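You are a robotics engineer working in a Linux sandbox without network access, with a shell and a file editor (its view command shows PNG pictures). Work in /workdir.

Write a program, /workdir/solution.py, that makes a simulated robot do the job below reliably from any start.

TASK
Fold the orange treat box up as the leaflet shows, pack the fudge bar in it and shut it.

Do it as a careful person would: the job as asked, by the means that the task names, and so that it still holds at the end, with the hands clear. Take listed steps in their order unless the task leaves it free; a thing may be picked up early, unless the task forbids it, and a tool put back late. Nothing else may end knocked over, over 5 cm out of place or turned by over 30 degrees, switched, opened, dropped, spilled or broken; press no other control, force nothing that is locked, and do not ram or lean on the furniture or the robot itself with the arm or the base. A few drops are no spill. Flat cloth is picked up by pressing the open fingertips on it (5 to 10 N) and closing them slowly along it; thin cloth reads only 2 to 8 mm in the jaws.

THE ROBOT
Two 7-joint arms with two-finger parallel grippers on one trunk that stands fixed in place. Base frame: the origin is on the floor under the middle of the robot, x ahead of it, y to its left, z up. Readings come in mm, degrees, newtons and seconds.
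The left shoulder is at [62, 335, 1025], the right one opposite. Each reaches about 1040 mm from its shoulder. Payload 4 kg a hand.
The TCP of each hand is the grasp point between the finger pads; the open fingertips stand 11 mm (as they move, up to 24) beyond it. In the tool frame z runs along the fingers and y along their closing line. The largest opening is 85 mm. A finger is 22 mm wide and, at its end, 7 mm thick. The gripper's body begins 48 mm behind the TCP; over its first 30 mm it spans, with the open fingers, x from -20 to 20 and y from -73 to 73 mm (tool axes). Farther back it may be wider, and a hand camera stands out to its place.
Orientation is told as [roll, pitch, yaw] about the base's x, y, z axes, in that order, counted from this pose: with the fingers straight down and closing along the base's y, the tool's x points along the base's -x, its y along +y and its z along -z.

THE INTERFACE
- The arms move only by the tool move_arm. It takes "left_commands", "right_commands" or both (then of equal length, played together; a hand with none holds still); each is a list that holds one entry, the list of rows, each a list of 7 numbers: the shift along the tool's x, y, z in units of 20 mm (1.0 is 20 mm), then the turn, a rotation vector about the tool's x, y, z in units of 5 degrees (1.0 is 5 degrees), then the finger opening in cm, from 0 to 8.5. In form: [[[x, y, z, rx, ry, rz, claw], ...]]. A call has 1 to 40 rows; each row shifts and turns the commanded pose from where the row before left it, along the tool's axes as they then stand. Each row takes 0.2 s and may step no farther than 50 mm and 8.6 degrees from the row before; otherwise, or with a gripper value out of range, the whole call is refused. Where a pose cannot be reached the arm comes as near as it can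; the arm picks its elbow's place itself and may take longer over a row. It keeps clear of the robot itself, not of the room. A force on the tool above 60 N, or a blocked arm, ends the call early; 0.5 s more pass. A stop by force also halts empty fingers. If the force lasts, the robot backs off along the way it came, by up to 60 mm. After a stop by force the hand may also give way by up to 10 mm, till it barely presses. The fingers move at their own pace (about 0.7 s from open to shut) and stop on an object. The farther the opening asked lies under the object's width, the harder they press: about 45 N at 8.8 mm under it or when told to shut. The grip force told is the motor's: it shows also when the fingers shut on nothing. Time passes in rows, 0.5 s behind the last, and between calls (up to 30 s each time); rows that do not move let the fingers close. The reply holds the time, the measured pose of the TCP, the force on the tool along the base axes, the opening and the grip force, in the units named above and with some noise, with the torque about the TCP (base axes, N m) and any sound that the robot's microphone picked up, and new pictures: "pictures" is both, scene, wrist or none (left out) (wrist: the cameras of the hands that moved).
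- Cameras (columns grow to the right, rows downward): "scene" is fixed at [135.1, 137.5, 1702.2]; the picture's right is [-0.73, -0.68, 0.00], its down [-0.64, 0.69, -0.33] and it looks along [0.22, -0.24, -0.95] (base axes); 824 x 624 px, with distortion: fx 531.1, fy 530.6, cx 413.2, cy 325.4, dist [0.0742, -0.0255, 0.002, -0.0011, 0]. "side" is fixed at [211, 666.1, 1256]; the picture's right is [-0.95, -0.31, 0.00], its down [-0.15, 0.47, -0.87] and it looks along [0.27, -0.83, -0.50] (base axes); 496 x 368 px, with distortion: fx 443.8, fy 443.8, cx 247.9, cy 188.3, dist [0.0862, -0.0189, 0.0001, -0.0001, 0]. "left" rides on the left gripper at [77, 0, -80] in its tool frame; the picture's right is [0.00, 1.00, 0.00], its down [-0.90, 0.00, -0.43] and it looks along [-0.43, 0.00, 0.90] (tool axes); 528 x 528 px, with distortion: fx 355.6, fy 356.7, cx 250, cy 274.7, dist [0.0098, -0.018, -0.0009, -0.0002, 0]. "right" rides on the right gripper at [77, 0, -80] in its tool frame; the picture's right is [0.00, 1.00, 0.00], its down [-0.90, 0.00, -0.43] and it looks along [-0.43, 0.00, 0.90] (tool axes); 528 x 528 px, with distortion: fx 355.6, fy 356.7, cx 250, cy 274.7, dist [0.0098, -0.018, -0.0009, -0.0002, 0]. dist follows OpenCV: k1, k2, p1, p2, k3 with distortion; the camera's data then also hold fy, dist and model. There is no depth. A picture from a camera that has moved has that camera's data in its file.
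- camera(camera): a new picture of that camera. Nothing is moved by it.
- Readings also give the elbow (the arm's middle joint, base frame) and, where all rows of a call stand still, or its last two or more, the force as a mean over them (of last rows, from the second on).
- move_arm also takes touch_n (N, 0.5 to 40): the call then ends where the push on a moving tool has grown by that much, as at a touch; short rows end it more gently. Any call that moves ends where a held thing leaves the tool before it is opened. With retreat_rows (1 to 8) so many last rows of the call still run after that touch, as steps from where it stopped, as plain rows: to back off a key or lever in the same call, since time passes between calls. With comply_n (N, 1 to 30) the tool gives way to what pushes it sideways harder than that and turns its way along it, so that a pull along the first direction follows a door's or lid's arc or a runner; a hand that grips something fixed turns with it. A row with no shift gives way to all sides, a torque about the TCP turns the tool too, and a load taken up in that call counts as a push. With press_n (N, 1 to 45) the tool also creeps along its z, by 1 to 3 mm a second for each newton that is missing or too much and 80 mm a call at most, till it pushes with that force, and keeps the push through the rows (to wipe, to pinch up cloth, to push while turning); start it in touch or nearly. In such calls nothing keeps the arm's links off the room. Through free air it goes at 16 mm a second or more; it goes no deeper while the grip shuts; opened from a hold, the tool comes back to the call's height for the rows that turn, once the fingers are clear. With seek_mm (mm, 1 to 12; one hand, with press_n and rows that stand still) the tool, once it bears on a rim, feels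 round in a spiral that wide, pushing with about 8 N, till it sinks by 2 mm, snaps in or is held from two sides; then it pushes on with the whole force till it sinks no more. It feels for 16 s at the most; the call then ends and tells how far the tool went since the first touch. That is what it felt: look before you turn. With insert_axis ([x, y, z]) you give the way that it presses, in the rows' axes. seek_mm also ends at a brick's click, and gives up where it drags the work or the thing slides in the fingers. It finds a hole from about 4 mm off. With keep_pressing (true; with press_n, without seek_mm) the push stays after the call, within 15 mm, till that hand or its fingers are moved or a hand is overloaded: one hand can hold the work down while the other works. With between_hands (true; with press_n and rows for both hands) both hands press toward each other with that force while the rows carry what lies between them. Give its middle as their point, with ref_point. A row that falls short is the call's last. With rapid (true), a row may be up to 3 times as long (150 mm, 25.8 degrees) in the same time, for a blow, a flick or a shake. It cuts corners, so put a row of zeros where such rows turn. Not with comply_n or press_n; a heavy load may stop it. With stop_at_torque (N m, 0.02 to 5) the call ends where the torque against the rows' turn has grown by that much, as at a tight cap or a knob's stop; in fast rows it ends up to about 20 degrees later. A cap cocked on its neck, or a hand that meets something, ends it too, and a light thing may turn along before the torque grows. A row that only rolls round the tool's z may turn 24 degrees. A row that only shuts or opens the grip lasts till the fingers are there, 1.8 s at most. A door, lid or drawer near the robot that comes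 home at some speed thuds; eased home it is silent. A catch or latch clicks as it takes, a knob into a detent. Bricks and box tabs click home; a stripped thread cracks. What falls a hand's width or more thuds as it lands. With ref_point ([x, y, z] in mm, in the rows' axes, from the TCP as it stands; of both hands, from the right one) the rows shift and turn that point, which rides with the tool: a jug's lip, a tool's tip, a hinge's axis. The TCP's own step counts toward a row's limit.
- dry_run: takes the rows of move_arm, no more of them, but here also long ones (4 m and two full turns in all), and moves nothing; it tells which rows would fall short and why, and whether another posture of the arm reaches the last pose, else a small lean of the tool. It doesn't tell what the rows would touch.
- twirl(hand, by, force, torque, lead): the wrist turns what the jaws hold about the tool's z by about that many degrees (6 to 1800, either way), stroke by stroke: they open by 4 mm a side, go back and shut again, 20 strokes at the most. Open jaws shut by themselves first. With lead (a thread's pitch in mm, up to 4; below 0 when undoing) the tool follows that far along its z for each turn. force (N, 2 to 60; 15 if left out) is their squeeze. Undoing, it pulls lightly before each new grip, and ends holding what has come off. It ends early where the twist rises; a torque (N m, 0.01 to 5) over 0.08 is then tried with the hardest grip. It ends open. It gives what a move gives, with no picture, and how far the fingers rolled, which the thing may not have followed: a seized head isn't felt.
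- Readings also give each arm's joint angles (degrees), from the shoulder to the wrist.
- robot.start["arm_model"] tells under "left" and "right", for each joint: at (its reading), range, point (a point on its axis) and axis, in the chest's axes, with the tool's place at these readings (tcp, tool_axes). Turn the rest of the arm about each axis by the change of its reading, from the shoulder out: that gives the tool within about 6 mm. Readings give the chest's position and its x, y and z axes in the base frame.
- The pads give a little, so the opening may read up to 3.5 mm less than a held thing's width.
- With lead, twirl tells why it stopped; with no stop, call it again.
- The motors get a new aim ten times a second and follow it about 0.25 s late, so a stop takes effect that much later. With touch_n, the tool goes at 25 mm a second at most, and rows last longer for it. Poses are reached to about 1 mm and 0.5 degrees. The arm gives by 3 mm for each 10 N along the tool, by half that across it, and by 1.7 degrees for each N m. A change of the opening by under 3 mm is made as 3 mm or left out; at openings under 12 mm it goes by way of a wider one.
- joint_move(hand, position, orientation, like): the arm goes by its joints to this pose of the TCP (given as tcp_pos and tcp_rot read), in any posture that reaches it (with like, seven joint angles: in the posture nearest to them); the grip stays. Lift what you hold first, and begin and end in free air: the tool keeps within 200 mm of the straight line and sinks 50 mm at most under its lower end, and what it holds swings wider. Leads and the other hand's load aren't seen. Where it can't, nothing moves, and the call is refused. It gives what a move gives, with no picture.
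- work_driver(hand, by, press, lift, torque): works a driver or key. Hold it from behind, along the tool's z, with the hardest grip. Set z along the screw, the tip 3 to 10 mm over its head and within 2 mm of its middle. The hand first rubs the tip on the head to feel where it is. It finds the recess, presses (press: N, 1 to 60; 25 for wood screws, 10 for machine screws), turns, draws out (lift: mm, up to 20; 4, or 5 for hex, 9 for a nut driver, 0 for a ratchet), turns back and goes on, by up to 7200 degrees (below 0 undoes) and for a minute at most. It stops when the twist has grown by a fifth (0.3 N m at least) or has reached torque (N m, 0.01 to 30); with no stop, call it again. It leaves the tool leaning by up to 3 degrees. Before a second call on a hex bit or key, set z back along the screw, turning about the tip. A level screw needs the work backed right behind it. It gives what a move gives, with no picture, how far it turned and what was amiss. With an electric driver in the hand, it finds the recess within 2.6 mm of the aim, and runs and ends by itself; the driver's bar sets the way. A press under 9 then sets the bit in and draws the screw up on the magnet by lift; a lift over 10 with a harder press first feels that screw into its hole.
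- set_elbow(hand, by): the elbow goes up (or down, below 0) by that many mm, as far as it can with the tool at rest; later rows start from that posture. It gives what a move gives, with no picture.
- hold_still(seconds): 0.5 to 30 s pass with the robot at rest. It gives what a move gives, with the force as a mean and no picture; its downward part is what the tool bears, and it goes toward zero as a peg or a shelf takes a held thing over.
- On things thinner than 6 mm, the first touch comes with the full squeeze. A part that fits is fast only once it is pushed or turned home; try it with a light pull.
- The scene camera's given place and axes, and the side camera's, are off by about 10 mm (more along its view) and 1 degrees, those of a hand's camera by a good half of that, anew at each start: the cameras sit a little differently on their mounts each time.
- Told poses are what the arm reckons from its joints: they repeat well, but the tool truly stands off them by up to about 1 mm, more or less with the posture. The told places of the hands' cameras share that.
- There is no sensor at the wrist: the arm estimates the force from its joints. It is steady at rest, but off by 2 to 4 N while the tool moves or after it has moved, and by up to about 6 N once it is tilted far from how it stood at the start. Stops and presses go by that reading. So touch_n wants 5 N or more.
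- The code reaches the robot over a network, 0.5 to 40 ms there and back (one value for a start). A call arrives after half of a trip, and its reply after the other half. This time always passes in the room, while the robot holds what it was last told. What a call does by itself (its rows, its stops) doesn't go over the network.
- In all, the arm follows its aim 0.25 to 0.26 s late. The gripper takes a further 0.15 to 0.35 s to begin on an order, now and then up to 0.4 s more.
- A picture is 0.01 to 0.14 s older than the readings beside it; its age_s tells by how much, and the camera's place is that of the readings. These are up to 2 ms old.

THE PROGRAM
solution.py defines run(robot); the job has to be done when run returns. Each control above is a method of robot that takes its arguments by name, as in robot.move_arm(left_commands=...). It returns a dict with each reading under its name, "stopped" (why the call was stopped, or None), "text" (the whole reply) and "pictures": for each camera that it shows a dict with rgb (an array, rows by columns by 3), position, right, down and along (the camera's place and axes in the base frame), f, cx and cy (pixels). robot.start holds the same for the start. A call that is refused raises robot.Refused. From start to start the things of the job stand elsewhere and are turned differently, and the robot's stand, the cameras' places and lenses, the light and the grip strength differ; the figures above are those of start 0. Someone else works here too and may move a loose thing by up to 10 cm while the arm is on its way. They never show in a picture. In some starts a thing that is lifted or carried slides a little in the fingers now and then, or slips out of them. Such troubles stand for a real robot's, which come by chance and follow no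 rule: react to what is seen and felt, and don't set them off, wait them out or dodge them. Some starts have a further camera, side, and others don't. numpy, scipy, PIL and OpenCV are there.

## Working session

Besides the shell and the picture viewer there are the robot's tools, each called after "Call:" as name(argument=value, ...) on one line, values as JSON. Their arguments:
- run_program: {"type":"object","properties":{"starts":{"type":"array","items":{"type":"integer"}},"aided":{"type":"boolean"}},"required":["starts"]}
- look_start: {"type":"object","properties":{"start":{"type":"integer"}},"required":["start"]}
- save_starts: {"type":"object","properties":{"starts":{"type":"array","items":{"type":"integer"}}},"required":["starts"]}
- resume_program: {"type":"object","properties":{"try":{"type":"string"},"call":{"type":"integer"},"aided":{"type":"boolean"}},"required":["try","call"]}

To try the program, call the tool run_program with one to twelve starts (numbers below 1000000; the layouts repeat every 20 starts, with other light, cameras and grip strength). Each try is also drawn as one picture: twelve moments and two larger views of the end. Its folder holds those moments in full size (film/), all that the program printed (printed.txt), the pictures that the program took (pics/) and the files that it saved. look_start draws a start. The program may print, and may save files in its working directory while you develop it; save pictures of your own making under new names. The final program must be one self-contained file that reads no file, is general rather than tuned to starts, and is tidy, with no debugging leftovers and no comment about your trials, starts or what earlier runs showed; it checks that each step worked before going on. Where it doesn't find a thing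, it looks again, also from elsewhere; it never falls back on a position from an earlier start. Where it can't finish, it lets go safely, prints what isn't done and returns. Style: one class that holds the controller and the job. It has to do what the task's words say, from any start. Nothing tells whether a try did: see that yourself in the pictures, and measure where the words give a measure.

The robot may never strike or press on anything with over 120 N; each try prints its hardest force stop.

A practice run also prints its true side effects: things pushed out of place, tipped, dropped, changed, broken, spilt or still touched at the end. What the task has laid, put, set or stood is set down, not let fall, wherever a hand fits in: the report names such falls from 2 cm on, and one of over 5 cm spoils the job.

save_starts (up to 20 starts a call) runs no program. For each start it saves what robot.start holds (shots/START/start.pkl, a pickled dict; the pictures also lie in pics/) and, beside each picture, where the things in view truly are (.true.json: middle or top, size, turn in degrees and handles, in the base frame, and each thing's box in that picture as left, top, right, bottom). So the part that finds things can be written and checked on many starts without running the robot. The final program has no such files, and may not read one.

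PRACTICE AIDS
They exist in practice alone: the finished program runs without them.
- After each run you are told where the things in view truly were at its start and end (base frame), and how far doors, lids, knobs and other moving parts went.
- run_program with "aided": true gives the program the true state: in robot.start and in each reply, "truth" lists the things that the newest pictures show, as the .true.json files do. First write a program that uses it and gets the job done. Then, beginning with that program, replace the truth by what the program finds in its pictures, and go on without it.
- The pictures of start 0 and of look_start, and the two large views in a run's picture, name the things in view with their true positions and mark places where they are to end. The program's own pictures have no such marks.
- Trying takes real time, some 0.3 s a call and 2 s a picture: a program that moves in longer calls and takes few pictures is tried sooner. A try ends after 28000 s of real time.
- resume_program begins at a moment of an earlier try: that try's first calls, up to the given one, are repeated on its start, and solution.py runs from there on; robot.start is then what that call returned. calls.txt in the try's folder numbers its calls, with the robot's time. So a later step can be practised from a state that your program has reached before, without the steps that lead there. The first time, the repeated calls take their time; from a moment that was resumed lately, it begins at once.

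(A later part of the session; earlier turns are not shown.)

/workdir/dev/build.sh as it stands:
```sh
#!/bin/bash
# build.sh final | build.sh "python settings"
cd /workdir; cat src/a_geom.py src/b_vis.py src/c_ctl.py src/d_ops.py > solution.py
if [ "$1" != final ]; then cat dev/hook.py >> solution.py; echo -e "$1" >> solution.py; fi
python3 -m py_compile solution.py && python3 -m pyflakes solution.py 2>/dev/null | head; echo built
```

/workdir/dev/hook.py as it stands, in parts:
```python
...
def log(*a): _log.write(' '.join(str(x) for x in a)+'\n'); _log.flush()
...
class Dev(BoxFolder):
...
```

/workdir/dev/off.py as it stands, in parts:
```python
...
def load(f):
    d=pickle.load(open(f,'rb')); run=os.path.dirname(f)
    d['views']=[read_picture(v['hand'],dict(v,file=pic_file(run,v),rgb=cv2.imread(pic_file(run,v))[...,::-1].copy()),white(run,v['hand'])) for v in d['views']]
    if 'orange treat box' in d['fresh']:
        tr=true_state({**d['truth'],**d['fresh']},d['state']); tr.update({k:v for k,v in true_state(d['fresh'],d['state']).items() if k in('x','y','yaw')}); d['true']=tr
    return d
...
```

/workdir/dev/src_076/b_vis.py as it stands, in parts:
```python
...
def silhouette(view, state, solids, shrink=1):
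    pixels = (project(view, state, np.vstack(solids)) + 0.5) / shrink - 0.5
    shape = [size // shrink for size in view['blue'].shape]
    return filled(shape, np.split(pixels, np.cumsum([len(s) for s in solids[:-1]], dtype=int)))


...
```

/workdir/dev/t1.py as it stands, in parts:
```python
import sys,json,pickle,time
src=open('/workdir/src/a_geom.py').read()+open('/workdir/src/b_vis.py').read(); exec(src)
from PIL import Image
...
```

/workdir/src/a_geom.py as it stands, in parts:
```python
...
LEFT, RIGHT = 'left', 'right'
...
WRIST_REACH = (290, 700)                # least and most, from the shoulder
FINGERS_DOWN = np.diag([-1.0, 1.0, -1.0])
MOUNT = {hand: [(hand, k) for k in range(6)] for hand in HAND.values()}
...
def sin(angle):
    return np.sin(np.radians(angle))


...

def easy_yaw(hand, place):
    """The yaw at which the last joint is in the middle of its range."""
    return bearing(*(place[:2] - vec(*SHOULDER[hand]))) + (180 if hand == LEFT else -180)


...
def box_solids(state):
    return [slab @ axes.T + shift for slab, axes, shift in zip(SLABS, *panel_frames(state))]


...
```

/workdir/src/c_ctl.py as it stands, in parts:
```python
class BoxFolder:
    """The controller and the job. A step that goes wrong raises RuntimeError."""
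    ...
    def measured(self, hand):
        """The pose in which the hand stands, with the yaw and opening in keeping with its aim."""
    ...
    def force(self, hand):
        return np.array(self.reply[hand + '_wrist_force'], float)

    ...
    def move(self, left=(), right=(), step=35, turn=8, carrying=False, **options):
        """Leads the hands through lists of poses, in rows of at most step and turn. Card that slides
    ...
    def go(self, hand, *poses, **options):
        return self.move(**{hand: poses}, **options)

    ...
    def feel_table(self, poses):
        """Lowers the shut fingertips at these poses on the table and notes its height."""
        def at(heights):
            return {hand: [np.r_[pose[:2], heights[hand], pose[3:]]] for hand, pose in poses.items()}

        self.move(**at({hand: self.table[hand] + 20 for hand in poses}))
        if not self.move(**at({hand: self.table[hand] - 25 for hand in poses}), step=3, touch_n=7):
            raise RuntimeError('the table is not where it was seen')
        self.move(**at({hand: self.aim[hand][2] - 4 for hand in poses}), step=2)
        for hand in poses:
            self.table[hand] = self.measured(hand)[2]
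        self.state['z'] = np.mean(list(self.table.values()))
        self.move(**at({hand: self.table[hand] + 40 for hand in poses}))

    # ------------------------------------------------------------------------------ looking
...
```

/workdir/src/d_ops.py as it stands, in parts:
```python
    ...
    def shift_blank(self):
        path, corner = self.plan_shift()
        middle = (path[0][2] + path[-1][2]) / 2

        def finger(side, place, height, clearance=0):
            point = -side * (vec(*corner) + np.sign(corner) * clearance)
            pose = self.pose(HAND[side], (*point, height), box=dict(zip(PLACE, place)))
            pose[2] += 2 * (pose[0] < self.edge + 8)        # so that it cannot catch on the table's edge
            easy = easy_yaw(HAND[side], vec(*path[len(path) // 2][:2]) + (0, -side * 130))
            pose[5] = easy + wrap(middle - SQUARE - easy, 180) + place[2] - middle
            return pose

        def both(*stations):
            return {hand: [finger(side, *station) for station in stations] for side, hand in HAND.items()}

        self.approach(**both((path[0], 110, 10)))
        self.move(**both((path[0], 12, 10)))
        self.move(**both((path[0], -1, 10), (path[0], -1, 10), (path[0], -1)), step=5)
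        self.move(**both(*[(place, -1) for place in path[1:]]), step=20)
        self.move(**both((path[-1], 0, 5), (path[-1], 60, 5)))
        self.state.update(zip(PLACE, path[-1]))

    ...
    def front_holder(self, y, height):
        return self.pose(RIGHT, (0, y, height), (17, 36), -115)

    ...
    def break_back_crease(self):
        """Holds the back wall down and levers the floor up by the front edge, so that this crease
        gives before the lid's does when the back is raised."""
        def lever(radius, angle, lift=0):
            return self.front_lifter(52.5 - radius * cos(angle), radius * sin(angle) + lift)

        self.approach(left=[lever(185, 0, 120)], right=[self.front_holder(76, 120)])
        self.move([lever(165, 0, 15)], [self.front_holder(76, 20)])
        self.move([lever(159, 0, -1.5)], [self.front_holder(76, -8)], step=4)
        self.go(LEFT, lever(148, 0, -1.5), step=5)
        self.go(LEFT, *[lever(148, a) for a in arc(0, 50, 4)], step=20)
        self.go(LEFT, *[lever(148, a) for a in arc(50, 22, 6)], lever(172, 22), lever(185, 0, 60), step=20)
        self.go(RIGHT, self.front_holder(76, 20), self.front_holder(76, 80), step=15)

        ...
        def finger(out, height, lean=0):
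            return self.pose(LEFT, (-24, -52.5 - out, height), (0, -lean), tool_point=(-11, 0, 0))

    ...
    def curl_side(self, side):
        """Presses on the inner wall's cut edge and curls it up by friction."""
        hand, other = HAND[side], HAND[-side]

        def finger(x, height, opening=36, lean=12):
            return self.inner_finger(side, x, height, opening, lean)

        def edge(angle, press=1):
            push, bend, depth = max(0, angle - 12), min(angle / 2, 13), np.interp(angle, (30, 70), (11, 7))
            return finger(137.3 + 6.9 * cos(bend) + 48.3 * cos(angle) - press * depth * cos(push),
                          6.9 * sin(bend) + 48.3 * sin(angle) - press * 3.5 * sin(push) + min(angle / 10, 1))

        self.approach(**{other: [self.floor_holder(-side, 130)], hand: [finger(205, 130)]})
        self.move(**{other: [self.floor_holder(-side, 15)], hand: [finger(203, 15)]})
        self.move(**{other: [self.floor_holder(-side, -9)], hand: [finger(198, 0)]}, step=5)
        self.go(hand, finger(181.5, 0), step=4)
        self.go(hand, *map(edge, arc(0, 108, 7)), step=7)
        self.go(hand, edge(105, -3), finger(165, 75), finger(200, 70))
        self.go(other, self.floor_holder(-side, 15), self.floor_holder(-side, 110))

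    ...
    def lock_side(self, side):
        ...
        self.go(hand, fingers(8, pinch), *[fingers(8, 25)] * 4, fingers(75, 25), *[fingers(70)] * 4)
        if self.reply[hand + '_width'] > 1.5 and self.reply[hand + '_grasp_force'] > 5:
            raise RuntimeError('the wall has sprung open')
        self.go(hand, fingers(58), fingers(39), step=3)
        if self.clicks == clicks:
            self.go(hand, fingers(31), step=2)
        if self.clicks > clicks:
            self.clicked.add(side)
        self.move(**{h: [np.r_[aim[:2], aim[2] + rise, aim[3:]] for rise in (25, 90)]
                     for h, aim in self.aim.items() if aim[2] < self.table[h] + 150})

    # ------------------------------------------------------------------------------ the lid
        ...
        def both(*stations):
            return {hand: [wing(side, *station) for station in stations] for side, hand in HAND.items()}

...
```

```bash
cd /workdir && python3 - <<'EOF'
def edit(p,*pairs):
    s=open(p).read()
    for a,b in pairs:
        assert s.count(a)==1,(s.count(a),a)
        s=s.replace(a,b)
    open(p,'w').write(s)
edit('src/a_geom.py',
('''FINGERS_DOWN = np''','''FINGERTIP = 4                           # thickness
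FINGERS_DOWN = np'''),
('''def easy_yaw(''','''def raised(pose, by):
    return np.r_[pose[:2], pose[2] + by, pose[3:]]


def easy_yaw('''))
edit('src/c_ctl.py',
('''        """Lowers the shut fingertips at these poses on the table and notes its height."""
        def at(heights):
            return {hand: [np.r_[pose[:2], heights[hand], pose[3:]]] for hand, pose in poses.items()}

        self.move(**at({hand: self.table[hand] + 20 for hand in poses}))
        if not self.move(**at({hand: self.table[hand] - 25 for hand in poses}), step=3, touch_n=7):
            raise RuntimeError('the table is not where it was seen')
        self.move(**at({hand: self.aim[hand][2] - 4 for hand in poses}), step=2)
        for hand in poses:
            self.table[hand] = self.measured(hand)[2]
        self.state['z'] = np.mean(list(self.table.values()))
        self.move(**at({hand: self.table[hand] + 40 for hand in poses}))
''','''        """Lowers the shut fingertips from these poses till they find the table."""
        def at(height):
            return {hand: [np.r_[pose[:2], self.table[hand] + height, pose[3:]]] for hand, pose in poses.items()}

        self.move(**at(20))
        if not self.move(**at(-25), step=3, touch_n=7):
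            raise RuntimeError('the table is not where it was seen')
        self.gauge_table(*poses)
        self.state['z'] = np.mean(list(self.table.values()))
        self.move(**at(40))

    def gauge_table(self, *hands):
        """Presses fingertips that are all but on the table down on it, and notes its height. An arm
        reckons that a little differently in each posture."""
        self.move(**{hand: [raised(self.aim[hand], -4)] for hand in hands}, step=2)
        for hand in hands:
            pose = self.measured(hand)
            self.table[hand] = pose[2] - FINGERTIP * sin(np.hypot(*pose[3:5]))
'''))
edit('src/d_ops.py',
('''        self.move([lever(159, 0, -1.5)], [self.front_holder(76, -8)], step=4)
        self.go(LEFT, lever(148, 0, -1.5), step=5)
''','''        self.move([lever(159, 0, -0.5)], [self.front_holder(76, -8)], step=4)
        self.gauge_table(LEFT)
        self.go(LEFT, lever(159, 0, -1.5), lever(148, 0, -1.5), step=5)
'''),
('''        self.go(hand, finger(181.5, 0), step=4)
''','''        self.gauge_table(hand)
        self.go(hand, finger(198, -0.5), finger(181.5, -0.5), step=4)
'''),
('''            pose[2] += 2 * (pose[0] < self.edge + 8)        # so''','''            pose[2] += 2.5 * (pose[0] < self.edge + 8)      # so'''),
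('''both((path[0], -1, 10), (path[0], -1, 10), (path[0], -1)), step=5)''','''both((path[0], -1.5, 10), (path[0], -1.5, 10), (path[0], -1.5)), step=5)'''),
('''[(place, -1) for place in path[1:]]''','''[(place, -1.5) for place in path[1:]]'''),
('''        self.move(**{h: [np.r_[aim[:2], aim[2] + rise, aim[3:]] for rise in (25, 90)]
                     for h, aim in self.aim.items() if aim[2] < self.table[h] + 150})
''','''        self.move(**{name: [raised(aim, 25), raised(aim, 90)]
                     for name, aim in self.aim.items() if aim[2] < self.table[name] + 150})
'''))
EOF
cat >> dev/hook.py <<'EOF'
def _gauge(s,*hands):
    old=dict(s.table); BoxFolder.gauge_table(s,*hands); log('GAUGE',*[f'{h[0]}{s.table[h]-old[h]:+.1f}={s.table[h]-740:+.1f}/{s.force(h)[2]:.0f}N' for h in hands])
Dev.gauge_table=_gauge
EOF
sed -i 's/"| stops"/"| gauge" $(grep GAUGE $d\/log.txt | cut -c7-) "| stops"/' dev/S
grep -hE "HOVER misfit" runs/0[78]*/log.txt runs/059*/log.txt; grep -B3 "HOVER" runs/080_start32/log.txt | cut -c1-150; grep -h "^calib" runs/07[16]*/log.txt runs/080*/log.txt; ls runs/080_start32/*hover*
```

```text
   HOVER misfit 0.11 [417.0, -72.0, 742.0]
LOOK 147 t359 [raising the back wall] TRUE 417 -72 -90 t0 B=65 ERR [0.7 0.2 0.2]  q0.87
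. 148 drag_tray:10 L  | 
. 149 drag_tray:10 L  | 
   HOVER misfit 0.11 [417.0, -72.0, 742.0]
calib True [ 4.1  6.3  5.1 -0.5  0.1 -0.1] [-5.1 -0.3 -0.7 -0.1  0.6 -0. ]
calib True [ 6.9 -0.   2.3  0.2  0.5  0.6] [  2.3   5.7 -11.3  -0.5  -0.4   0. ]
calib True [2.  4.4 4.7 0.3 0.4 0.1] [-0.3 -4.1 -1.9 -0.2 -0.8 -0.2]
calib True [ 3.5 -5.7  5.2  0.3  0.4  0.2] [-1.3  2.5  1.1  0.1 -0.1  0. ]
calib True [-0.7  2.2 11.5 -0.   0.1 -0.7] [ 1.4  3.4 -5.7  0.5 -0.  -0.4]
calib True [ 3.8  6.1 -0.3  0.2 -0.3  0.1] [ 0.8 -5.8  3.6  0.1  0.4  0.4]
calib True [ 0.2 -4.3 -2.8 -0.3 -0.1 -0.3] [ 4.  -1.3 -6.5  0.5  0.1 -0.2]
calib True [ 1.3  4.2 -4.6 -0.7  0.1 -0.2] [ 3.3 -3.5 -2.2  0.5 -0.2  0.9]
calib True [-0.6 -5.1 -4.7 -0.2  0.  -0.2] [-2.  -1.3  8.6  0.1 -0.5 -0.4]
calib True [-4.   3.1  2.2 -0.2 -0.3  0. ] [ 5.2  1.8 -0.   0.2 -0.2  0. ]
calib True [-3.4 -0.1  4.9 -0.8 -0.2  0. ] [ 0.3  0.8 -5.9  0.1 -0.4 -0.3]
calib True [-5.4 -3.7  3.4 -0.8  0.3  0.4] [ 1.7  1.6 -2.  -0.5  0.3  0.2]
calib True [ 3.9 -4.5 -9.8 -0.1  0.2 -0. ] [ 0.6  2.6  2.9  0.   0.4 -0.4]
calib True [-4.3 -1.7 -4.1 -0.1 -0.3 -0.5] [ -3.   -1.2 -10.3  -0.8  -0.    0.2]
calib True [  3.    1.5 -13.2   0.6  -0.5   0.5] [ 2.3  2.4  6.1  0.2 -0.1 -0.7]
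calib True [ 3.9  4.2 18.7  1.  -0.1  0.3] [ 2.8 -3.2  7.8  0.2  0.1  0.3]
calib True [-2.8 -0.4 -5.6  0.2  0.2 -0. ] [  0.6  -0.3 -12.5   0.4   0.4  -0.1]
calib True [ 7.5 -7.9 -3.  -0.1  1.1  0.4] [-1.9 -6.  -5.5 -0.1  0.1 -0.1]
runs/080_start32/d016_hover.pkl
```

```bash
cd /workdir && dev/build.sh "" && cat dev/off.py | head -30; cat > dev/t12.py <<'EOF'
import sys
exec(open('/workdir/dev/off.py').read())
out=[]
for f in sys.argv[1:]:
    d=load(f)
    for v in d['views']:
        im=v['rgb'].copy(); m=silhouette(v,d['after'],box_solids(d['after']))
        seg=np.dstack([v['card']*255+v['light']*200,v['card']*120+v['light']*200,v['fudge']*255+v['light']*200]).clip(0,255).astype(np.uint8)
        c,_=cv2.findContours(m,cv2.RETR_LIST,cv2.CHAIN_APPROX_NONE); cv2.drawContours(seg,c,-1,(0,255,0),1)
        out.append(np.vstack([im,seg]))
cv2.imwrite('/tmp/seg.png',cv2.resize(np.hstack(out)[...,::-1],None,fx=.75,fy=.75,interpolation=cv2.INTER_AREA))
EOF
python3 dev/t12.py runs/080_start32/d016_hover.pkl runs/080_start32/d015_look.pkl
```

```text
built
"offline: load saved looks"
import sys,glob,json,pickle,os,numpy as np,cv2
sys.path.insert(0,'/workdir')
src=''.join(open(f'/workdir/src/{f}').read() for f in('a_geom.py','b_vis.py','c_ctl.py','d_ops.py'))
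exec(compile(src,'sol','exec'))
hk=open('/workdir/dev/hook.py').read(); exec(hk[hk.index('TN={'):hk.index('class Spy')]+hk[hk.index('def true_state'):hk.index('class Dev')])
np.set_printoptions(precision=1,suppress=True,linewidth=200)
_idx={}
def pic_file(run,v):
    if run not in _idx:
        _idx[run]=[(f[:-5]+'.png',np.array(json.load(open(f))['position'])) for f in sorted(glob.glob(f'{run}/pics/*.json')) if 'true' not in f and not os.path.basename(f).startswith('000') and ('left' in f or 'right' in f)]
        ns=sorted({w['n'] for f in glob.glob(run+'/d*.pkl') for w in pickle.load(open(f,'rb'))['views']}); _idx[run,'n']=ns
    L=_idx[run]; ns=_idx[run,'n']; k=ns.index(v['n'])
    c=[i for i,(f,p) in enumerate(L) if v['hand'] in os.path.basename(f) and np.abs(p-v['position']).max()<0.06 and i>=k]
    return L[min(c)][0]
def white(run,hand):
    if (run,hand) not in _idx:
        f=[f for f in sorted(glob.glob(f'{run}/pics/*{hand}.png')) if not os.path.basename(f).startswith('000')][0]; _idx[run,hand]=table_colour(dict(rgb=cv2.imread(f)[...,::-1]))
    return _idx[run,hand]
def load(f):
    d=pickle.load(open(f,'rb')); run=os.path.dirname(f)
    d['views']=[read_picture(v['hand'],dict(v,file=pic_file(run,v),rgb=cv2.imread(pic_file(run,v))[...,::-1].copy()),white(run,v['hand'])) for v in d['views']]
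    if 'orange treat box' in d['fresh']:
        tr=true_state({**d['truth'],**d['fresh']},d['state']); tr.update({k:v for k,v in true_state(d['fresh'],d['state']).items() if k in('x','y','yaw')}); d['true']=tr
    return d
def folder(d):
    s=BoxFolder.__new__(BoxFolder); s.state=dict(d['state']); s.views=d['views']; s.edge=d['edge']; s.table=d.get('table'); s.fudge=d.get('fudge'); s.aim=d['aim']; s.clicked=set(); s.task=d['task']; s.loose=d.get('loose',HINGES); return s
def draw(v,state,col=(0,255,0),img=None):
    img=v['rgb'][...,::-1].copy() if img is None else img
    for sl in box_solids(state): cv2.polylines(img,[np.round(project(v,state,sl[1::2])*16).astype(np.int32)],True,col,1,cv2.LINE_AA,4)
```

View /tmp/seg.png

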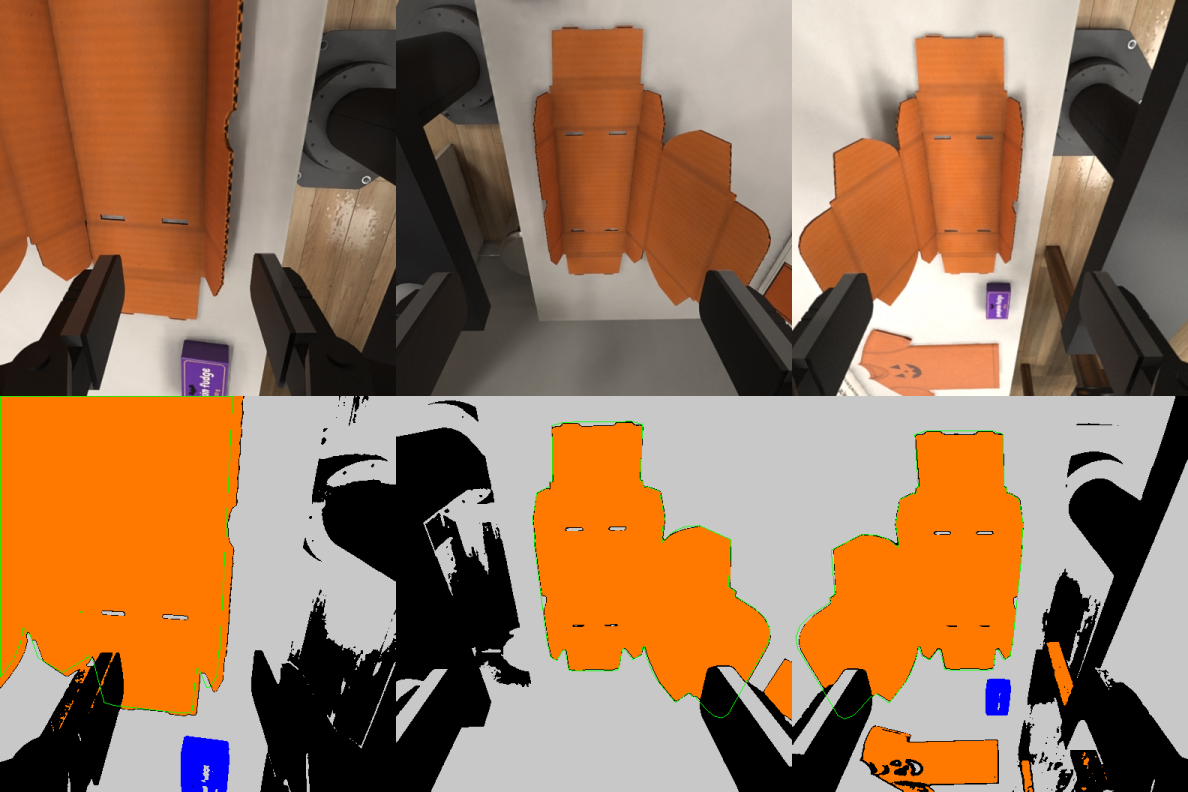

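Call:
run_program(starts=[32,34,35,36,37,38], aided=true)

```text
start 32: the program ran to its end; ended at 743 s after 312 calls; force stops 0; side effects: none; picture: runs/082_start32/film.png
truly, at the start (base frame, mm): orange treat box middle [522.0, -157.0, 741.0], turned 160.0 degrees; fudge bar middle [377.0, 115.0, 751.0], turned -16.0 degrees; orange treat box inside top [521.0, -161.0, 743.0], turned 160.0 degrees; orange treat box left lid wing middle [559.0, -334.0, 741.0], turned to 0.0 degrees (shut 90.0, open 0.0); orange treat box tuck flap middle [446.0, -368.0, 741.0], turned to -0.0 degrees (shut 90.0, open 0.0); orange treat box lid middle [471.0, -301.0, 741.0], turned to -0.0 degrees (shut 90.0, open 0.0); orange treat box left back ear middle [598.0, -265.0, 741.0], turned to 0.0 degrees (shut 90.0, open 0.0); orange treat box back wall middle [496.0, -230.0, 741.0], turned to -0.0 degrees (shut 90.0, open 0.0); orange treat box right lid wing middle [381.0, -270.0, 741.0], turned to 0.0 degrees (shut 90.0, open 0.0); orange treat box left outer wall middle [628.0, -195.0, 741.0], turned to -0.0 degrees (shut 90.0, open 0.0); orange treat box left wall top middle [655.0, -205.0, 741.0], turned to 0.0 degrees (shut 90.0, open 0.0); orange treat box left inner wall middle [680.0, -214.0, 741.0], turned to 0.0 degrees (shut 90.0, open 0.0); orange treat box right back ear middle [395.0, -192.0, 741.0], turned to 0.0 degrees (shut 90.0, open 0.0); orange treat box left front ear middle [649.0, -122.0, 741.0], turned to -0.0 degrees (shut 90.0, open 0.0); orange treat box right outer wall middle [416.0, -119.0, 741.0], turned to -0.0 degrees (shut 90.0, open 0.0); orange treat box right front ear middle [446.0, -50.0, 741.0], turned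 to -0.0 degrees (shut 90.0, open 0.0)
truly, at the end (base frame, mm): orange treat box middle [494.0, 2.0, 741.0], turned -89.0 degrees; fudge bar middle [359.0, 203.0, 751.0], turned -90.0 degrees; orange treat box inside top [498.0, 2.0, 743.0], turned -89.0 degrees; orange treat box left lid wing middle [608.0, 98.0, 820.0], turned to 0.1 degrees (shut 90.0, open 0.0); orange treat box right lid wing middle [611.0, -91.0, 821.0], turned to 0.1 degrees (shut 90.0, open 0.0); orange treat box left front ear middle [444.0, 87.0, 774.0], turned to 88.6 degrees (shut 90.0, open 0.0); orange treat box right front ear middle [447.0, -84.0, 774.0], turned to 88.1 degrees (shut 90.0, open 0.0); orange treat box left back ear middle [542.0, 89.0, 774.0], turned to 85.1 degrees (shut 90.0, open 0.0); orange treat box tuck flap middle [653.0, 3.0, 876.0], turned to 1.3 degrees (shut 90.0, open 0.0); orange treat box right back ear middle [544.0, -86.0, 774.0], turned to 81.8 degrees (shut 90.0, open 0.0); orange treat box lid middle [609.0, 3.0, 820.0], turned to -0.2 degrees (shut 90.0, open 0.0); orange treat box left wall top middle [492.0, 143.0, 742.0], turned to 0.5 degrees (shut 90.0, open 0.0); orange treat box left outer wall middle [492.0, 115.0, 742.0], turned to 0.0 degrees (shut 90.0, open 0.0); orange treat box left inner wall middle [492.0, 170.0, 742.0], turned to 0.0 degrees (shut 90.0, open 0.0); orange treat box right wall top middle [495.0, -139.0, 742.0], turned to 0.0 degrees (shut 90.0, open 0.0); orange treat box right outer wall middle [495.0, -111.0, 742.0], turned to 0.0 degrees (shut 90.0, open 0.0)
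truly, parts that move: orange treat box left lid wing turns from 90 (shut) to 0 (open) degrees: 0 at the start, 0 to 0.1 on the way, 0.1 at the end; orange treat box tuck flap turns from 90 (shut) to 0 (open) degrees: -0 at the start, -0 to 2.7 on the way, 1.3 at the end; orange treat box lid turns from 90 (shut) to 0 (open) degrees: -0 at the start, -0.2 to 11.1 on the way, -0.2 at the end; orange treat box left back ear turns from 90 (shut) to 0 (open) degrees: 0 at the start, -1.2 to 167 on the way, 85.1 at the end; orange treat box back wall turns from 90 (shut) to 0 (open) degrees: -0 at the start, -0 to 135.2 on the way, 51.4 at the end; orange treat box right lid wing turns from 90 (shut) to 0 (open) degrees: 0 at the start, 0 to 0.1 on the way, 0.1 at the end; orange treat box left outer wall turns from 90 (shut) to 0 (open) degrees: -0 at the start, -0.1 to 2.1 on the way, 0 at the end; orange treat box left wall top turns from 90 (shut) to 0 (open) degrees: 0 at the start, 0 to 0.5 on the way, 0.5 at the end
While setting the fudge bar aside: the fudge bar is not where it was seen.
Not done: curling the right wall and what follows it (it has not worked in 6 tries).

start 34: the program ran to its end; ended at 680 s after 278 calls; force stops 0; side effects: none; picture: runs/082_start34/film.png
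truly, at the start (base frame, mm): orange treat box middle [528.0, -181.0, 741.0], turned -138.0 degrees; fudge bar middle [509.0, 34.0, 751.0], turned 74.0 degrees; orange treat box inside top [530.0, -184.0, 743.0], turned -138.0 degrees; orange treat box right wall top middle [422.0, -275.0, 741.0], turned to 0.0 degrees (shut 90.0, open 0.0); orange treat box right back ear middle [498.0, -309.0, 741.0], turned to 0.0 degrees (shut 90.0, open 0.0); orange treat box right inner wall middle [402.0, -293.0, 741.0], turned to 0.0 degrees (shut 90.0, open 0.0); orange treat box right outer wall middle [443.0, -256.0, 741.0], turned to -0.0 degrees (shut 90.0, open 0.0); orange treat box right front ear middle [397.0, -196.0, 741.0], turned to -0.0 degrees (shut 90.0, open 0.0); orange treat box right lid wing middle [559.0, -359.0, 741.0], turned to 0.0 degrees (shut 90.0, open 0.0); orange treat box back wall middle [579.0, -239.0, 741.0], turned to -0.0 degrees (shut 90.0, open 0.0); orange treat box lid middle [629.0, -295.0, 741.0], turned to -0.0 degrees (shut 90.0, open 0.0); orange treat box front wall middle [477.0, -124.0, 741.0], turned to 0.0 degrees (shut 90.0, open 0.0); orange treat box left front ear middle [558.0, -53.0, 741.0], turned to -0.0 degrees (shut 90.0, open 0.0); orange treat box tuck flap middle [676.0, -349.0, 741.0], turned to -0.0 degrees (shut 90.0, open 0.0); orange treat box left back ear middle [658.0, -166.0, 741.0], turned to 0.0 degrees (shut 90.0, open 0.0); orange treat box left outer wall middle [612.0, -106.0, 741.0], turned to -0.0 degrees (shut 90.0, open 0.0)
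truly, at the end (base frame, mm): orange treat box middle [488.0, 2.0, 741.0], turned -90.0 degrees; fudge bar middle [381.0, 216.0, 751.0], turned 90.0 degrees; orange treat box inside top [492.0, 2.0, 743.0], turned -90.0 degrees; orange treat box left lid wing middle [610.0, 96.0, 816.0], turned to 0.1 degrees (shut 90.0, open 0.0); orange treat box left front ear middle [442.0, 87.0, 773.0], turned to 88.3 degrees (shut 90.0, open 0.0); orange treat box right lid wing middle [610.0, -93.0, 816.0], turned to 0.2 degrees (shut 90.0, open 0.0); orange treat box right front ear middle [442.0, -84.0, 773.0], turned to 87.9 degrees (shut 90.0, open 0.0); orange treat box left back ear middle [540.0, 89.0, 774.0], turned to 82.7 degrees (shut 90.0, open 0.0); orange treat box right back ear middle [540.0, -86.0, 774.0], turned to 82.4 degrees (shut 90.0, open 0.0); orange treat box tuck flap middle [657.0, 1.0, 867.0], turned to 1.3 degrees (shut 90.0, open 0.0); orange treat box left wall top middle [488.0, 142.0, 742.0], turned to 0.5 degrees (shut 90.0, open 0.0); orange treat box left outer wall middle [488.0, 115.0, 742.0], turned to 0.0 degrees (shut 90.0, open 0.0); orange treat box lid middle [609.0, 2.0, 815.0], turned to -0.5 degrees (shut 90.0, open 0.0); orange treat box left inner wall middle [488.0, 170.0, 742.0], turned to 0.0 degrees (shut 90.0, open 0.0); orange treat box right wall top middle [488.0, -139.0, 742.0], turned to 0.1 degrees (shut 90.0, open 0.0); orange treat box right outer wall middle [488.0, -111.0, 742.0], turned to 0.0 degrees (shut 90.0, open 0.0)
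truly, parts that move: orange treat box right wall top turns from 90 (shut) to 0 (open) degrees: 0 at the start, 0 to 0.4 on the way, 0.1 at the end; orange treat box right back ear turns from 90 (shut) to 0 (open) degrees: 0 at the start, -1 to 163.4 on the way, 82.4 at the end; orange treat box right inner wall turns from 90 (shut) to 0 (open) degrees: 0 at the start, -0.1 to 0 on the way, -0.1 at the end; orange treat box right outer wall turns from 90 (shut) to 0 (open) degrees: -0 at the start, -0 to 2 on the way, 0 at the end; orange treat box right front ear turns from 90 (shut) to 0 (open) degrees: -0 at the start, -4.4 to 172 on the way, 87.9 at the end; orange treat box right lid wing turns from 90 (shut) to 0 (open) degrees: 0 at the start, 0 to 0.2 on the way, 0.2 at the end; orange treat box back wall turns from 90 (shut) to 0 (open) degrees: -0 at the start, -0 to 135.3 on the way, 47.4 at the end; orange treat box lid turns from 90 (shut) to 0 (open) degrees: -0 at the start, -0.5 to 11.2 on the way, -0.5 at the end
Not done: curling the right wall and what follows it (it has not worked in 6 tries).

start 35: the program ran to its end; ended at 684 s after 294 calls; force stops 0; side effects: none; picture: runs/082_start35/film.png
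truly, at the start (base frame, mm): orange treat box middle [505.0, -191.0, 741.0], turned -60.0 degrees; fudge bar middle [626.0, 51.0, 751.0], turned 37.0 degrees; orange treat box inside top [508.0, -189.0, 743.0], turned -60.0 degrees; orange treat box right front ear middle [493.0, -322.0, 741.0], turned to -0.0 degrees (shut 90.0, open 0.0); orange treat box right inner wall middle [589.0, -337.0, 741.0], turned to 0.0 degrees (shut 90.0, open 0.0); orange treat box right wall top middle [575.0, -313.0, 741.0], turned to 0.0 degrees (shut 90.0, open 0.0); orange treat box right outer wall middle [561.0, -289.0, 741.0], turned to -0.0 degrees (shut 90.0, open 0.0); orange treat box front wall middle [439.0, -230.0, 741.0], turned to 0.0 degrees (shut 90.0, open 0.0); orange treat box right back ear middle [624.0, -247.0, 741.0], turned to 0.0 degrees (shut 90.0, open 0.0); orange treat box left inner wall middle [421.0, -46.0, 741.0], turned to 0.0 degrees (shut 90.0, open 0.0); orange treat box left wall top middle [435.0, -69.0, 741.0], turned to 0.0 degrees (shut 90.0, open 0.0); orange treat box left back ear middle [517.0, -60.0, 741.0], turned to 0.0 degrees (shut 90.0, open 0.0); orange treat box left outer wall middle [449.0, -93.0, 741.0], turned to -0.0 degrees (shut 90.0, open 0.0); orange treat box left lid wing middle [591.0, -33.0, 741.0], turned to 0.0 degrees (shut 90.0, open 0.0); orange treat box back wall middle [572.0, -153.0, 741.0], turned to -0.0 degrees (shut 90.0, open 0.0); orange treat box left front ear middle [386.0, -136.0, 741.0], turned to -0.0 degrees (shut 90.0, open 0.0)
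truly, at the end (base frame, mm): orange treat box middle [490.0, 1.0, 741.0], turned -90.0 degrees; fudge bar middle [486.0, 343.0, 751.0], turned 0.0 degrees; orange treat box inside top [494.0, 1.0, 743.0], turned -90.0 degrees; orange treat box left lid wing middle [610.0, 96.0, 816.0], turned to 0.1 degrees (shut 90.0, open 0.0); orange treat box left front ear middle [441.0, 87.0, 774.0], turned to 87.9 degrees (shut 90.0, open 0.0); orange treat box right lid wing middle [610.0, -93.0, 817.0], turned to 0.2 degrees (shut 90.0, open 0.0); orange treat box right front ear middle [442.0, -85.0, 774.0], turned to 87.8 degrees (shut 90.0, open 0.0); orange treat box left back ear middle [541.0, 89.0, 774.0], turned to 83.3 degrees (shut 90.0, open 0.0); orange treat box right back ear middle [541.0, -87.0, 774.0], turned to 81.5 degrees (shut 90.0, open 0.0); orange treat box tuck flap middle [657.0, 2.0, 869.0], turned to 1.3 degrees (shut 90.0, open 0.0); orange treat box left wall top middle [489.0, 142.0, 742.0], turned to 0.5 degrees (shut 90.0, open 0.0); orange treat box left outer wall middle [489.0, 114.0, 742.0], turned to 0.1 degrees (shut 90.0, open 0.0); orange treat box lid middle [609.0, 2.0, 816.0], turned to -0.7 degrees (shut 90.0, open 0.0); orange treat box left inner wall middle [489.0, 170.0, 742.0], turned to -0.0 degrees (shut 90.0, open 0.0); orange treat box right wall top middle [490.0, -139.0, 742.0], turned to 0.0 degrees (shut 90.0, open 0.0); orange treat box right outer wall middle [490.0, -112.0, 742.0], turned to 0.0 degrees (shut 90.0, open 0.0)
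truly, parts that move: orange treat box right front ear turns from 90 (shut) to 0 (open) degrees: -0 at the start, -3.9 to 172 on the way, 87.8 at the end; orange treat box right inner wall turns from 90 (shut) to 0 (open) degrees: 0 at the start, -0.1 to 0 on the way, -0.1 at the end; orange treat box right wall top turns from 90 (shut) to 0 (open) degrees: 0 at the start, 0 to 0.4 on the way, 0 at the end; orange treat box right outer wall turns from 90 (shut) to 0 (open) degrees: -0 at the start, -0.1 to 2 on the way, 0 at the end; orange treat box front wall turns from 90 (shut) to 0 (open) degrees: 0 at the start, 0 to 137 on the way, 53 at the end; orange treat box right back ear turns from 90 (shut) to 0 (open) degrees: 0 at the start, -1.1 to 161.2 on the way, 81.5 at the end; orange treat box left inner wall turns from 90 (shut) to 0 (open) degrees: 0 at the start, 0 to 0 on the way, -0 at the end; orange treat box left wall top turns from 90 (shut) to 0 (open) degrees: 0 at the start, 0 to 0.5 on the way, 0.5 at the end
While setting the fudge bar aside: the fudge bar is not where it was seen.
Not done: curling the right wall and what follows it (it has not worked in 6 tries).

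start 36: the program ran to its end; ended at 681 s after 293 calls; force stops 0; side effects: none; picture: runs/082_start36/film.png
truly, at the start (base frame, mm): orange treat box middle [420.0, -231.0, 741.0], turned -105.0 degrees; fudge bar middle [494.0, 78.0, 751.0], turned 147.0 degrees; orange treat box inside top [424.0, -232.0, 743.0], turned -105.0 degrees; orange treat box right back ear middle [466.0, -354.0, 741.0], turned to 0.0 degrees (shut 90.0, open 0.0); orange treat box left front ear middle [374.0, -108.0, 741.0], turned to -0.0 degrees (shut 90.0, open 0.0); orange treat box left inner wall middle [463.0, -68.0, 741.0], turned to 0.0 degrees (shut 90.0, open 0.0); orange treat box right lid wing middle [545.0, -362.0, 741.0], turned to 0.0 degrees (shut 90.0, open 0.0); orange treat box left wall top middle [456.0, -95.0, 741.0], turned to 0.0 degrees (shut 90.0, open 0.0); orange treat box right wall top middle [384.0, -367.0, 741.0], turned to 0.0 degrees (shut 90.0, open 0.0); orange treat box right inner wall middle [377.0, -394.0, 741.0], turned to 0.0 degrees (shut 90.0, open 0.0); orange treat box left outer wall middle [449.0, -122.0, 741.0], turned to -0.0 degrees (shut 90.0, open 0.0); orange treat box right outer wall middle [391.0, -340.0, 741.0], turned to -0.0 degrees (shut 90.0, open 0.0); orange treat box back wall middle [495.0, -251.0, 741.0], turned to -0.0 degrees (shut 90.0, open 0.0); orange treat box lid middle [567.0, -270.0, 741.0], turned to -0.0 degrees (shut 90.0, open 0.0); orange treat box right front ear middle [319.0, -316.0, 741.0], turned to -0.0 degrees (shut 90.0, open 0.0); orange treat box left back ear middle [521.0, -146.0, 741.0], turned to 0.0 degrees (shut 90.0, open 0.0)
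truly, at the end (base frame, mm): orange treat box middle [491.0, 1.0, 741.0], turned -90.0 degrees; fudge bar middle [379.0, 215.0, 751.0], turned 90.0 degrees; orange treat box inside top [495.0, 1.0, 743.0], turned -90.0 degrees; orange treat box left lid wing middle [611.0, 96.0, 816.0], turned to 0.1 degrees (shut 90.0, open 0.0); orange treat box left front ear middle [443.0, 87.0, 773.0], turned to 87.9 degrees (shut 90.0, open 0.0); orange treat box right lid wing middle [611.0, -93.0, 816.0], turned to 0.1 degrees (shut 90.0, open 0.0); orange treat box right front ear middle [443.0, -84.0, 773.0], turned to 87.9 degrees (shut 90.0, open 0.0); orange treat box left back ear middle [542.0, 89.0, 774.0], turned to 82.5 degrees (shut 90.0, open 0.0); orange treat box right back ear middle [542.0, -87.0, 774.0], turned to 81.3 degrees (shut 90.0, open 0.0); orange treat box tuck flap middle [659.0, 1.0, 868.0], turned to 1.3 degrees (shut 90.0, open 0.0); orange treat box left wall top middle [490.0, 142.0, 742.0], turned to 0.5 degrees (shut 90.0, open 0.0); orange treat box left outer wall middle [491.0, 114.0, 742.0], turned to 0.0 degrees (shut 90.0, open 0.0); orange treat box lid middle [611.0, 1.0, 815.0], turned to -0.8 degrees (shut 90.0, open 0.0); orange treat box left inner wall middle [490.0, 170.0, 742.0], turned to -0.0 degrees (shut 90.0, open 0.0); orange treat box right wall top middle [491.0, -139.0, 742.0], turned to 0.1 degrees (shut 90.0, open 0.0); orange treat box right outer wall middle [491.0, -112.0, 742.0], turned to 0.0 degrees (shut 90.0, open 0.0)
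truly, parts that move: orange treat box right back ear turns from 90 (shut) to 0 (open) degrees: 0 at the start, -1 to 162.5 on the way, 81.3 at the end; orange treat box left front ear turns from 90 (shut) to 0 (open) degrees: -0 at the start, -3.7 to 172 on the way, 87.9 at the end; orange treat box left inner wall turns from 90 (shut) to 0 (open) degrees: 0 at the start, 0 to 0 on the way, -0 at the end; orange treat box right lid wing turns from 90 (shut) to 0 (open) degrees: 0 at the start, 0 to 0.2 on the way, 0.1 at the end; orange treat box left wall top turns from 90 (shut) to 0 (open) degrees: 0 at the start, 0 to 0.5 on the way, 0.5 at the end; orange treat box right wall top turns from 90 (shut) to 0 (open) degrees: 0 at the start, 0 to 0.4 on the way, 0.1 at the end; orange treat box right inner wall turns from 90 (shut) to 0 (open) degrees: 0 at the start, -0.1 to 0 on the way, -0.1 at the end; orange treat box left outer wall turns from 90 (shut) to 0 (open) degrees: -0 at the start, -0.1 to 1.5 on the way, 0 at the end
Not done: curling the right wall and what follows it (it has not worked in 6 tries).

start 37: the program ran to its end; ended at 755 s after 313 calls; force stops 0; side effects: none; picture: runs/082_start37/film.png
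truly, at the start (base frame, mm): orange treat box middle [388.0, -152.0, 741.0], turned -115.0 degrees; fudge bar middle [362.0, 124.0, 751.0], turned -52.0 degrees; orange treat box inside top [391.0, -154.0, 743.0], turned -115.0 degrees; orange treat box right lid wing middle [486.0, -304.0, 741.0], turned to 0.0 degrees (shut 90.0, open 0.0); orange treat box tuck flap middle [590.0, -249.0, 741.0], turned to -0.0 degrees (shut 90.0, open 0.0); orange treat box lid middle [526.0, -218.0, 741.0], turned to -0.0 degrees (shut 90.0, open 0.0); orange treat box right back ear middle [410.0, -282.0, 741.0], turned to 0.0 degrees (shut 90.0, open 0.0); orange treat box left inner wall middle [460.0, 0.0, 741.0], turned to 0.0 degrees (shut 90.0, open 0.0); orange treat box back wall middle [458.0, -185.0, 741.0], turned to -0.0 degrees (shut 90.0, open 0.0); orange treat box left wall top middle [448.0, -25.0, 741.0], turned to 0.0 degrees (shut 90.0, open 0.0); orange treat box left lid wing middle [567.0, -133.0, 741.0], turned to 0.0 degrees (shut 90.0, open 0.0); orange treat box left outer wall middle [436.0, -50.0, 741.0], turned to -0.0 degrees (shut 90.0, open 0.0); orange treat box right outer wall middle [339.0, -254.0, 741.0], turned to -0.0 degrees (shut 90.0, open 0.0); orange treat box right wall top middle [327.0, -279.0, 741.0], turned to 0.0 degrees (shut 90.0, open 0.0); orange treat box left back ear middle [502.0, -88.0, 741.0], turned to 0.0 degrees (shut 90.0, open 0.0); orange treat box left front ear middle [366.0, -23.0, 741.0], turned to -0.0 degrees (shut 90.0, open 0.0)
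truly, at the end (base frame, mm): orange treat box middle [491.0, 1.0, 741.0], turned -90.0 degrees; fudge bar middle [332.0, 180.0, 751.0], turned 0.0 degrees; orange treat box inside top [495.0, 1.0, 743.0], turned -90.0 degrees; orange treat box left lid wing middle [611.0, 95.0, 817.0], turned to 0.1 degrees (shut 90.0, open 0.0); orange treat box left front ear middle [442.0, 86.0, 774.0], turned to 88.0 degrees (shut 90.0, open 0.0); orange treat box right lid wing middle [611.0, -94.0, 817.0], turned to 0.1 degrees (shut 90.0, open 0.0); orange treat box right front ear middle [442.0, -85.0, 774.0], turned to 88.8 degrees (shut 90.0, open 0.0); orange treat box left back ear middle [542.0, 89.0, 774.0], turned to 82.1 degrees (shut 90.0, open 0.0); orange treat box right back ear middle [542.0, -87.0, 774.0], turned to 82.8 degrees (shut 90.0, open 0.0); orange treat box tuck flap middle [658.0, 0.0, 869.0], turned to 1.3 degrees (shut 90.0, open 0.0); orange treat box left wall top middle [491.0, 141.0, 742.0], turned to 0.6 degrees (shut 90.0, open 0.0); orange treat box lid middle [610.0, 1.0, 816.0], turned to -0.5 degrees (shut 90.0, open 0.0); orange treat box left outer wall middle [491.0, 114.0, 742.0], turned to 0.1 degrees (shut 90.0, open 0.0); orange treat box left inner wall middle [491.0, 169.0, 742.0], turned to -0.0 degrees (shut 90.0, open 0.0); orange treat box right wall top middle [491.0, -140.0, 742.0], turned to 0.0 degrees (shut 90.0, open 0.0); orange treat box right outer wall middle [491.0, -112.0, 742.0], turned to 0.0 degrees (shut 90.0, open 0.0)
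truly, parts that move: orange treat box right lid wing turns from 90 (shut) to 0 (open) degrees: 0 at the start, 0 to 0.1 on the way, 0.1 at the end; orange treat box tuck flap turns from 90 (shut) to 0 (open) degrees: -0 at the start, -0 to 2.7 on the way, 1.3 at the end; orange treat box lid turns from 90 (shut) to 0 (open) degrees: -0 at the start, -0.5 to 11.3 on the way, -0.5 at the end; orange treat box right back ear turns from 90 (shut) to 0 (open) degrees: 0 at the start, -1.1 to 163.4 on the way, 82.8 at the end; orange treat box left inner wall turns from 90 (shut) to 0 (open) degrees: 0 at the start, 0 to 0 on the way, -0 at the end; orange treat box back wall turns from 90 (shut) to 0 (open) degrees: -0 at the start, -0 to 135.4 on the way, 48.3 at the end; orange treat box left wall top turns from 90 (shut) to 0 (open) degrees: 0 at the start, 0 to 0.6 on the way, 0.6 at the end; orange treat box left lid wing turns from 90 (shut) to 0 (open) degrees: 0 at the start, 0 to 0.1 on the way, 0.1 at the end
Not done: curling the right wall and what follows it (it has not worked in 6 tries).

start 38: the program ran to its end; ended at 690 s after 293 calls; force stops 0; side effects: none; picture: runs/082_start38/film.png
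truly, at the start (base frame, mm): orange treat box middle [502.0, -103.0, 741.0], turned -156.0 degrees; fudge bar middle [429.0, 62.0, 751.0], turned 164.0 degrees; orange treat box inside top [503.0, -107.0, 743.0], turned -156.0 degrees; orange treat box right lid wing middle [478.0, -282.0, 741.0], turned to 0.0 degrees (shut 90.0, open 0.0); orange treat box tuck flap middle [593.0, -308.0, 741.0], turned to -0.0 degrees (shut 90.0, open 0.0); orange treat box lid middle [564.0, -242.0, 741.0], turned to -0.0 degrees (shut 90.0, open 0.0); orange treat box right back ear middle [434.0, -216.0, 741.0], turned to 0.0 degrees (shut 90.0, open 0.0); orange treat box back wall middle [533.0, -173.0, 741.0], turned to -0.0 degrees (shut 90.0, open 0.0); orange treat box front wall middle [470.0, -33.0, 741.0], turned to 0.0 degrees (shut 90.0, open 0.0); orange treat box left front ear middle [569.0, 10.0, 741.0], turned to -0.0 degrees (shut 90.0, open 0.0); orange treat box left lid wing middle [651.0, -205.0, 741.0], turned to 0.0 degrees (shut 90.0, open 0.0); orange treat box right outer wall middle [399.0, -149.0, 741.0], turned to -0.0 degrees (shut 90.0, open 0.0); orange treat box right wall top middle [373.0, -160.0, 741.0], turned to 0.0 degrees (shut 90.0, open 0.0); orange treat box right front ear middle [373.0, -78.0, 741.0], turned to -0.0 degrees (shut 90.0, open 0.0); orange treat box right inner wall middle [348.0, -172.0, 741.0], turned to 0.0 degrees (shut 90.0, open 0.0); orange treat box left outer wall middle [605.0, -57.0, 741.0], turned to -0.0 degrees (shut 90.0, open 0.0)
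truly, at the end (base frame, mm): orange treat box middle [489.0, 2.0, 741.0], turned -90.0 degrees; fudge bar middle [380.0, 215.0, 751.0], turned 90.0 degrees; orange treat box inside top [493.0, 2.0, 743.0], turned -90.0 degrees; orange treat box left lid wing middle [611.0, 96.0, 816.0], turned to 0.1 degrees (shut 90.0, open 0.0); orange treat box left front ear middle [441.0, 88.0, 774.0], turned to 87.8 degrees (shut 90.0, open 0.0); orange treat box right lid wing middle [609.0, -93.0, 816.0], turned to 0.1 degrees (shut 90.0, open 0.0); orange treat box right front ear middle [440.0, -83.0, 774.0], turned to 87.5 degrees (shut 90.0, open 0.0); orange treat box left back ear middle [541.0, 90.0, 774.0], turned to 82.9 degrees (shut 90.0, open 0.0); orange treat box right back ear middle [540.0, -85.0, 774.0], turned to 83.9 degrees (shut 90.0, open 0.0); orange treat box tuck flap middle [658.0, 1.0, 867.0], turned to 1.3 degrees (shut 90.0, open 0.0); orange treat box left wall top middle [490.0, 143.0, 742.0], turned to 0.5 degrees (shut 90.0, open 0.0); orange treat box left outer wall middle [489.0, 115.0, 742.0], turned to 0.0 degrees (shut 90.0, open 0.0); orange treat box left inner wall middle [490.0, 171.0, 742.0], turned to -0.0 degrees (shut 90.0, open 0.0); orange treat box lid middle [609.0, 2.0, 815.0], turned to -0.9 degrees (shut 90.0, open 0.0); orange treat box right wall top middle [488.0, -139.0, 742.0], turned to -0.0 degrees (shut 90.0, open 0.0); orange treat box right outer wall middle [488.0, -111.0, 742.0], turned to 0.0 degrees (shut 90.0, open 0.0)
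truly, parts that move: orange treat box right lid wing turns from 90 (shut) to 0 (open) degrees: 0 at the start, 0 to 0.1 on the way, 0.1 at the end; orange treat box tuck flap turns from 90 (shut) to 0 (open) degrees: -0 at the start, -0 to 2.6 on the way, 1.3 at the end; orange treat box lid turns from 90 (shut) to 0 (open) degrees: -0 at the start, -0.9 to 11.5 on the way, -0.9 at the end; orange treat box right back ear turns from 90 (shut) to 0 (open) degrees: 0 at the start, -1 to 166 on the way, 83.9 at the end; orange treat box back wall turns from 90 (shut) to 0 (open) degrees: -0 at the start, -0 to 135.3 on the way, 47.5 at the end; orange treat box front wall turns from 90 (shut) to 0 (open) degrees: 0 at the start, 0 to 137 on the way, 54 at the end; orange treat box left front ear turns from 90 (shut) to 0 (open) degrees: -0 at the start, -3.8 to 172 on the way, 87.8 at the end; orange treat box left lid wing turns from 90 (shut) to 0 (open) degrees: 0 at the start, 0 to 0.1 on the way, 0.1 at the end
Not done: curling the right wall and what follows it (it has not worked in 6 tries).
```

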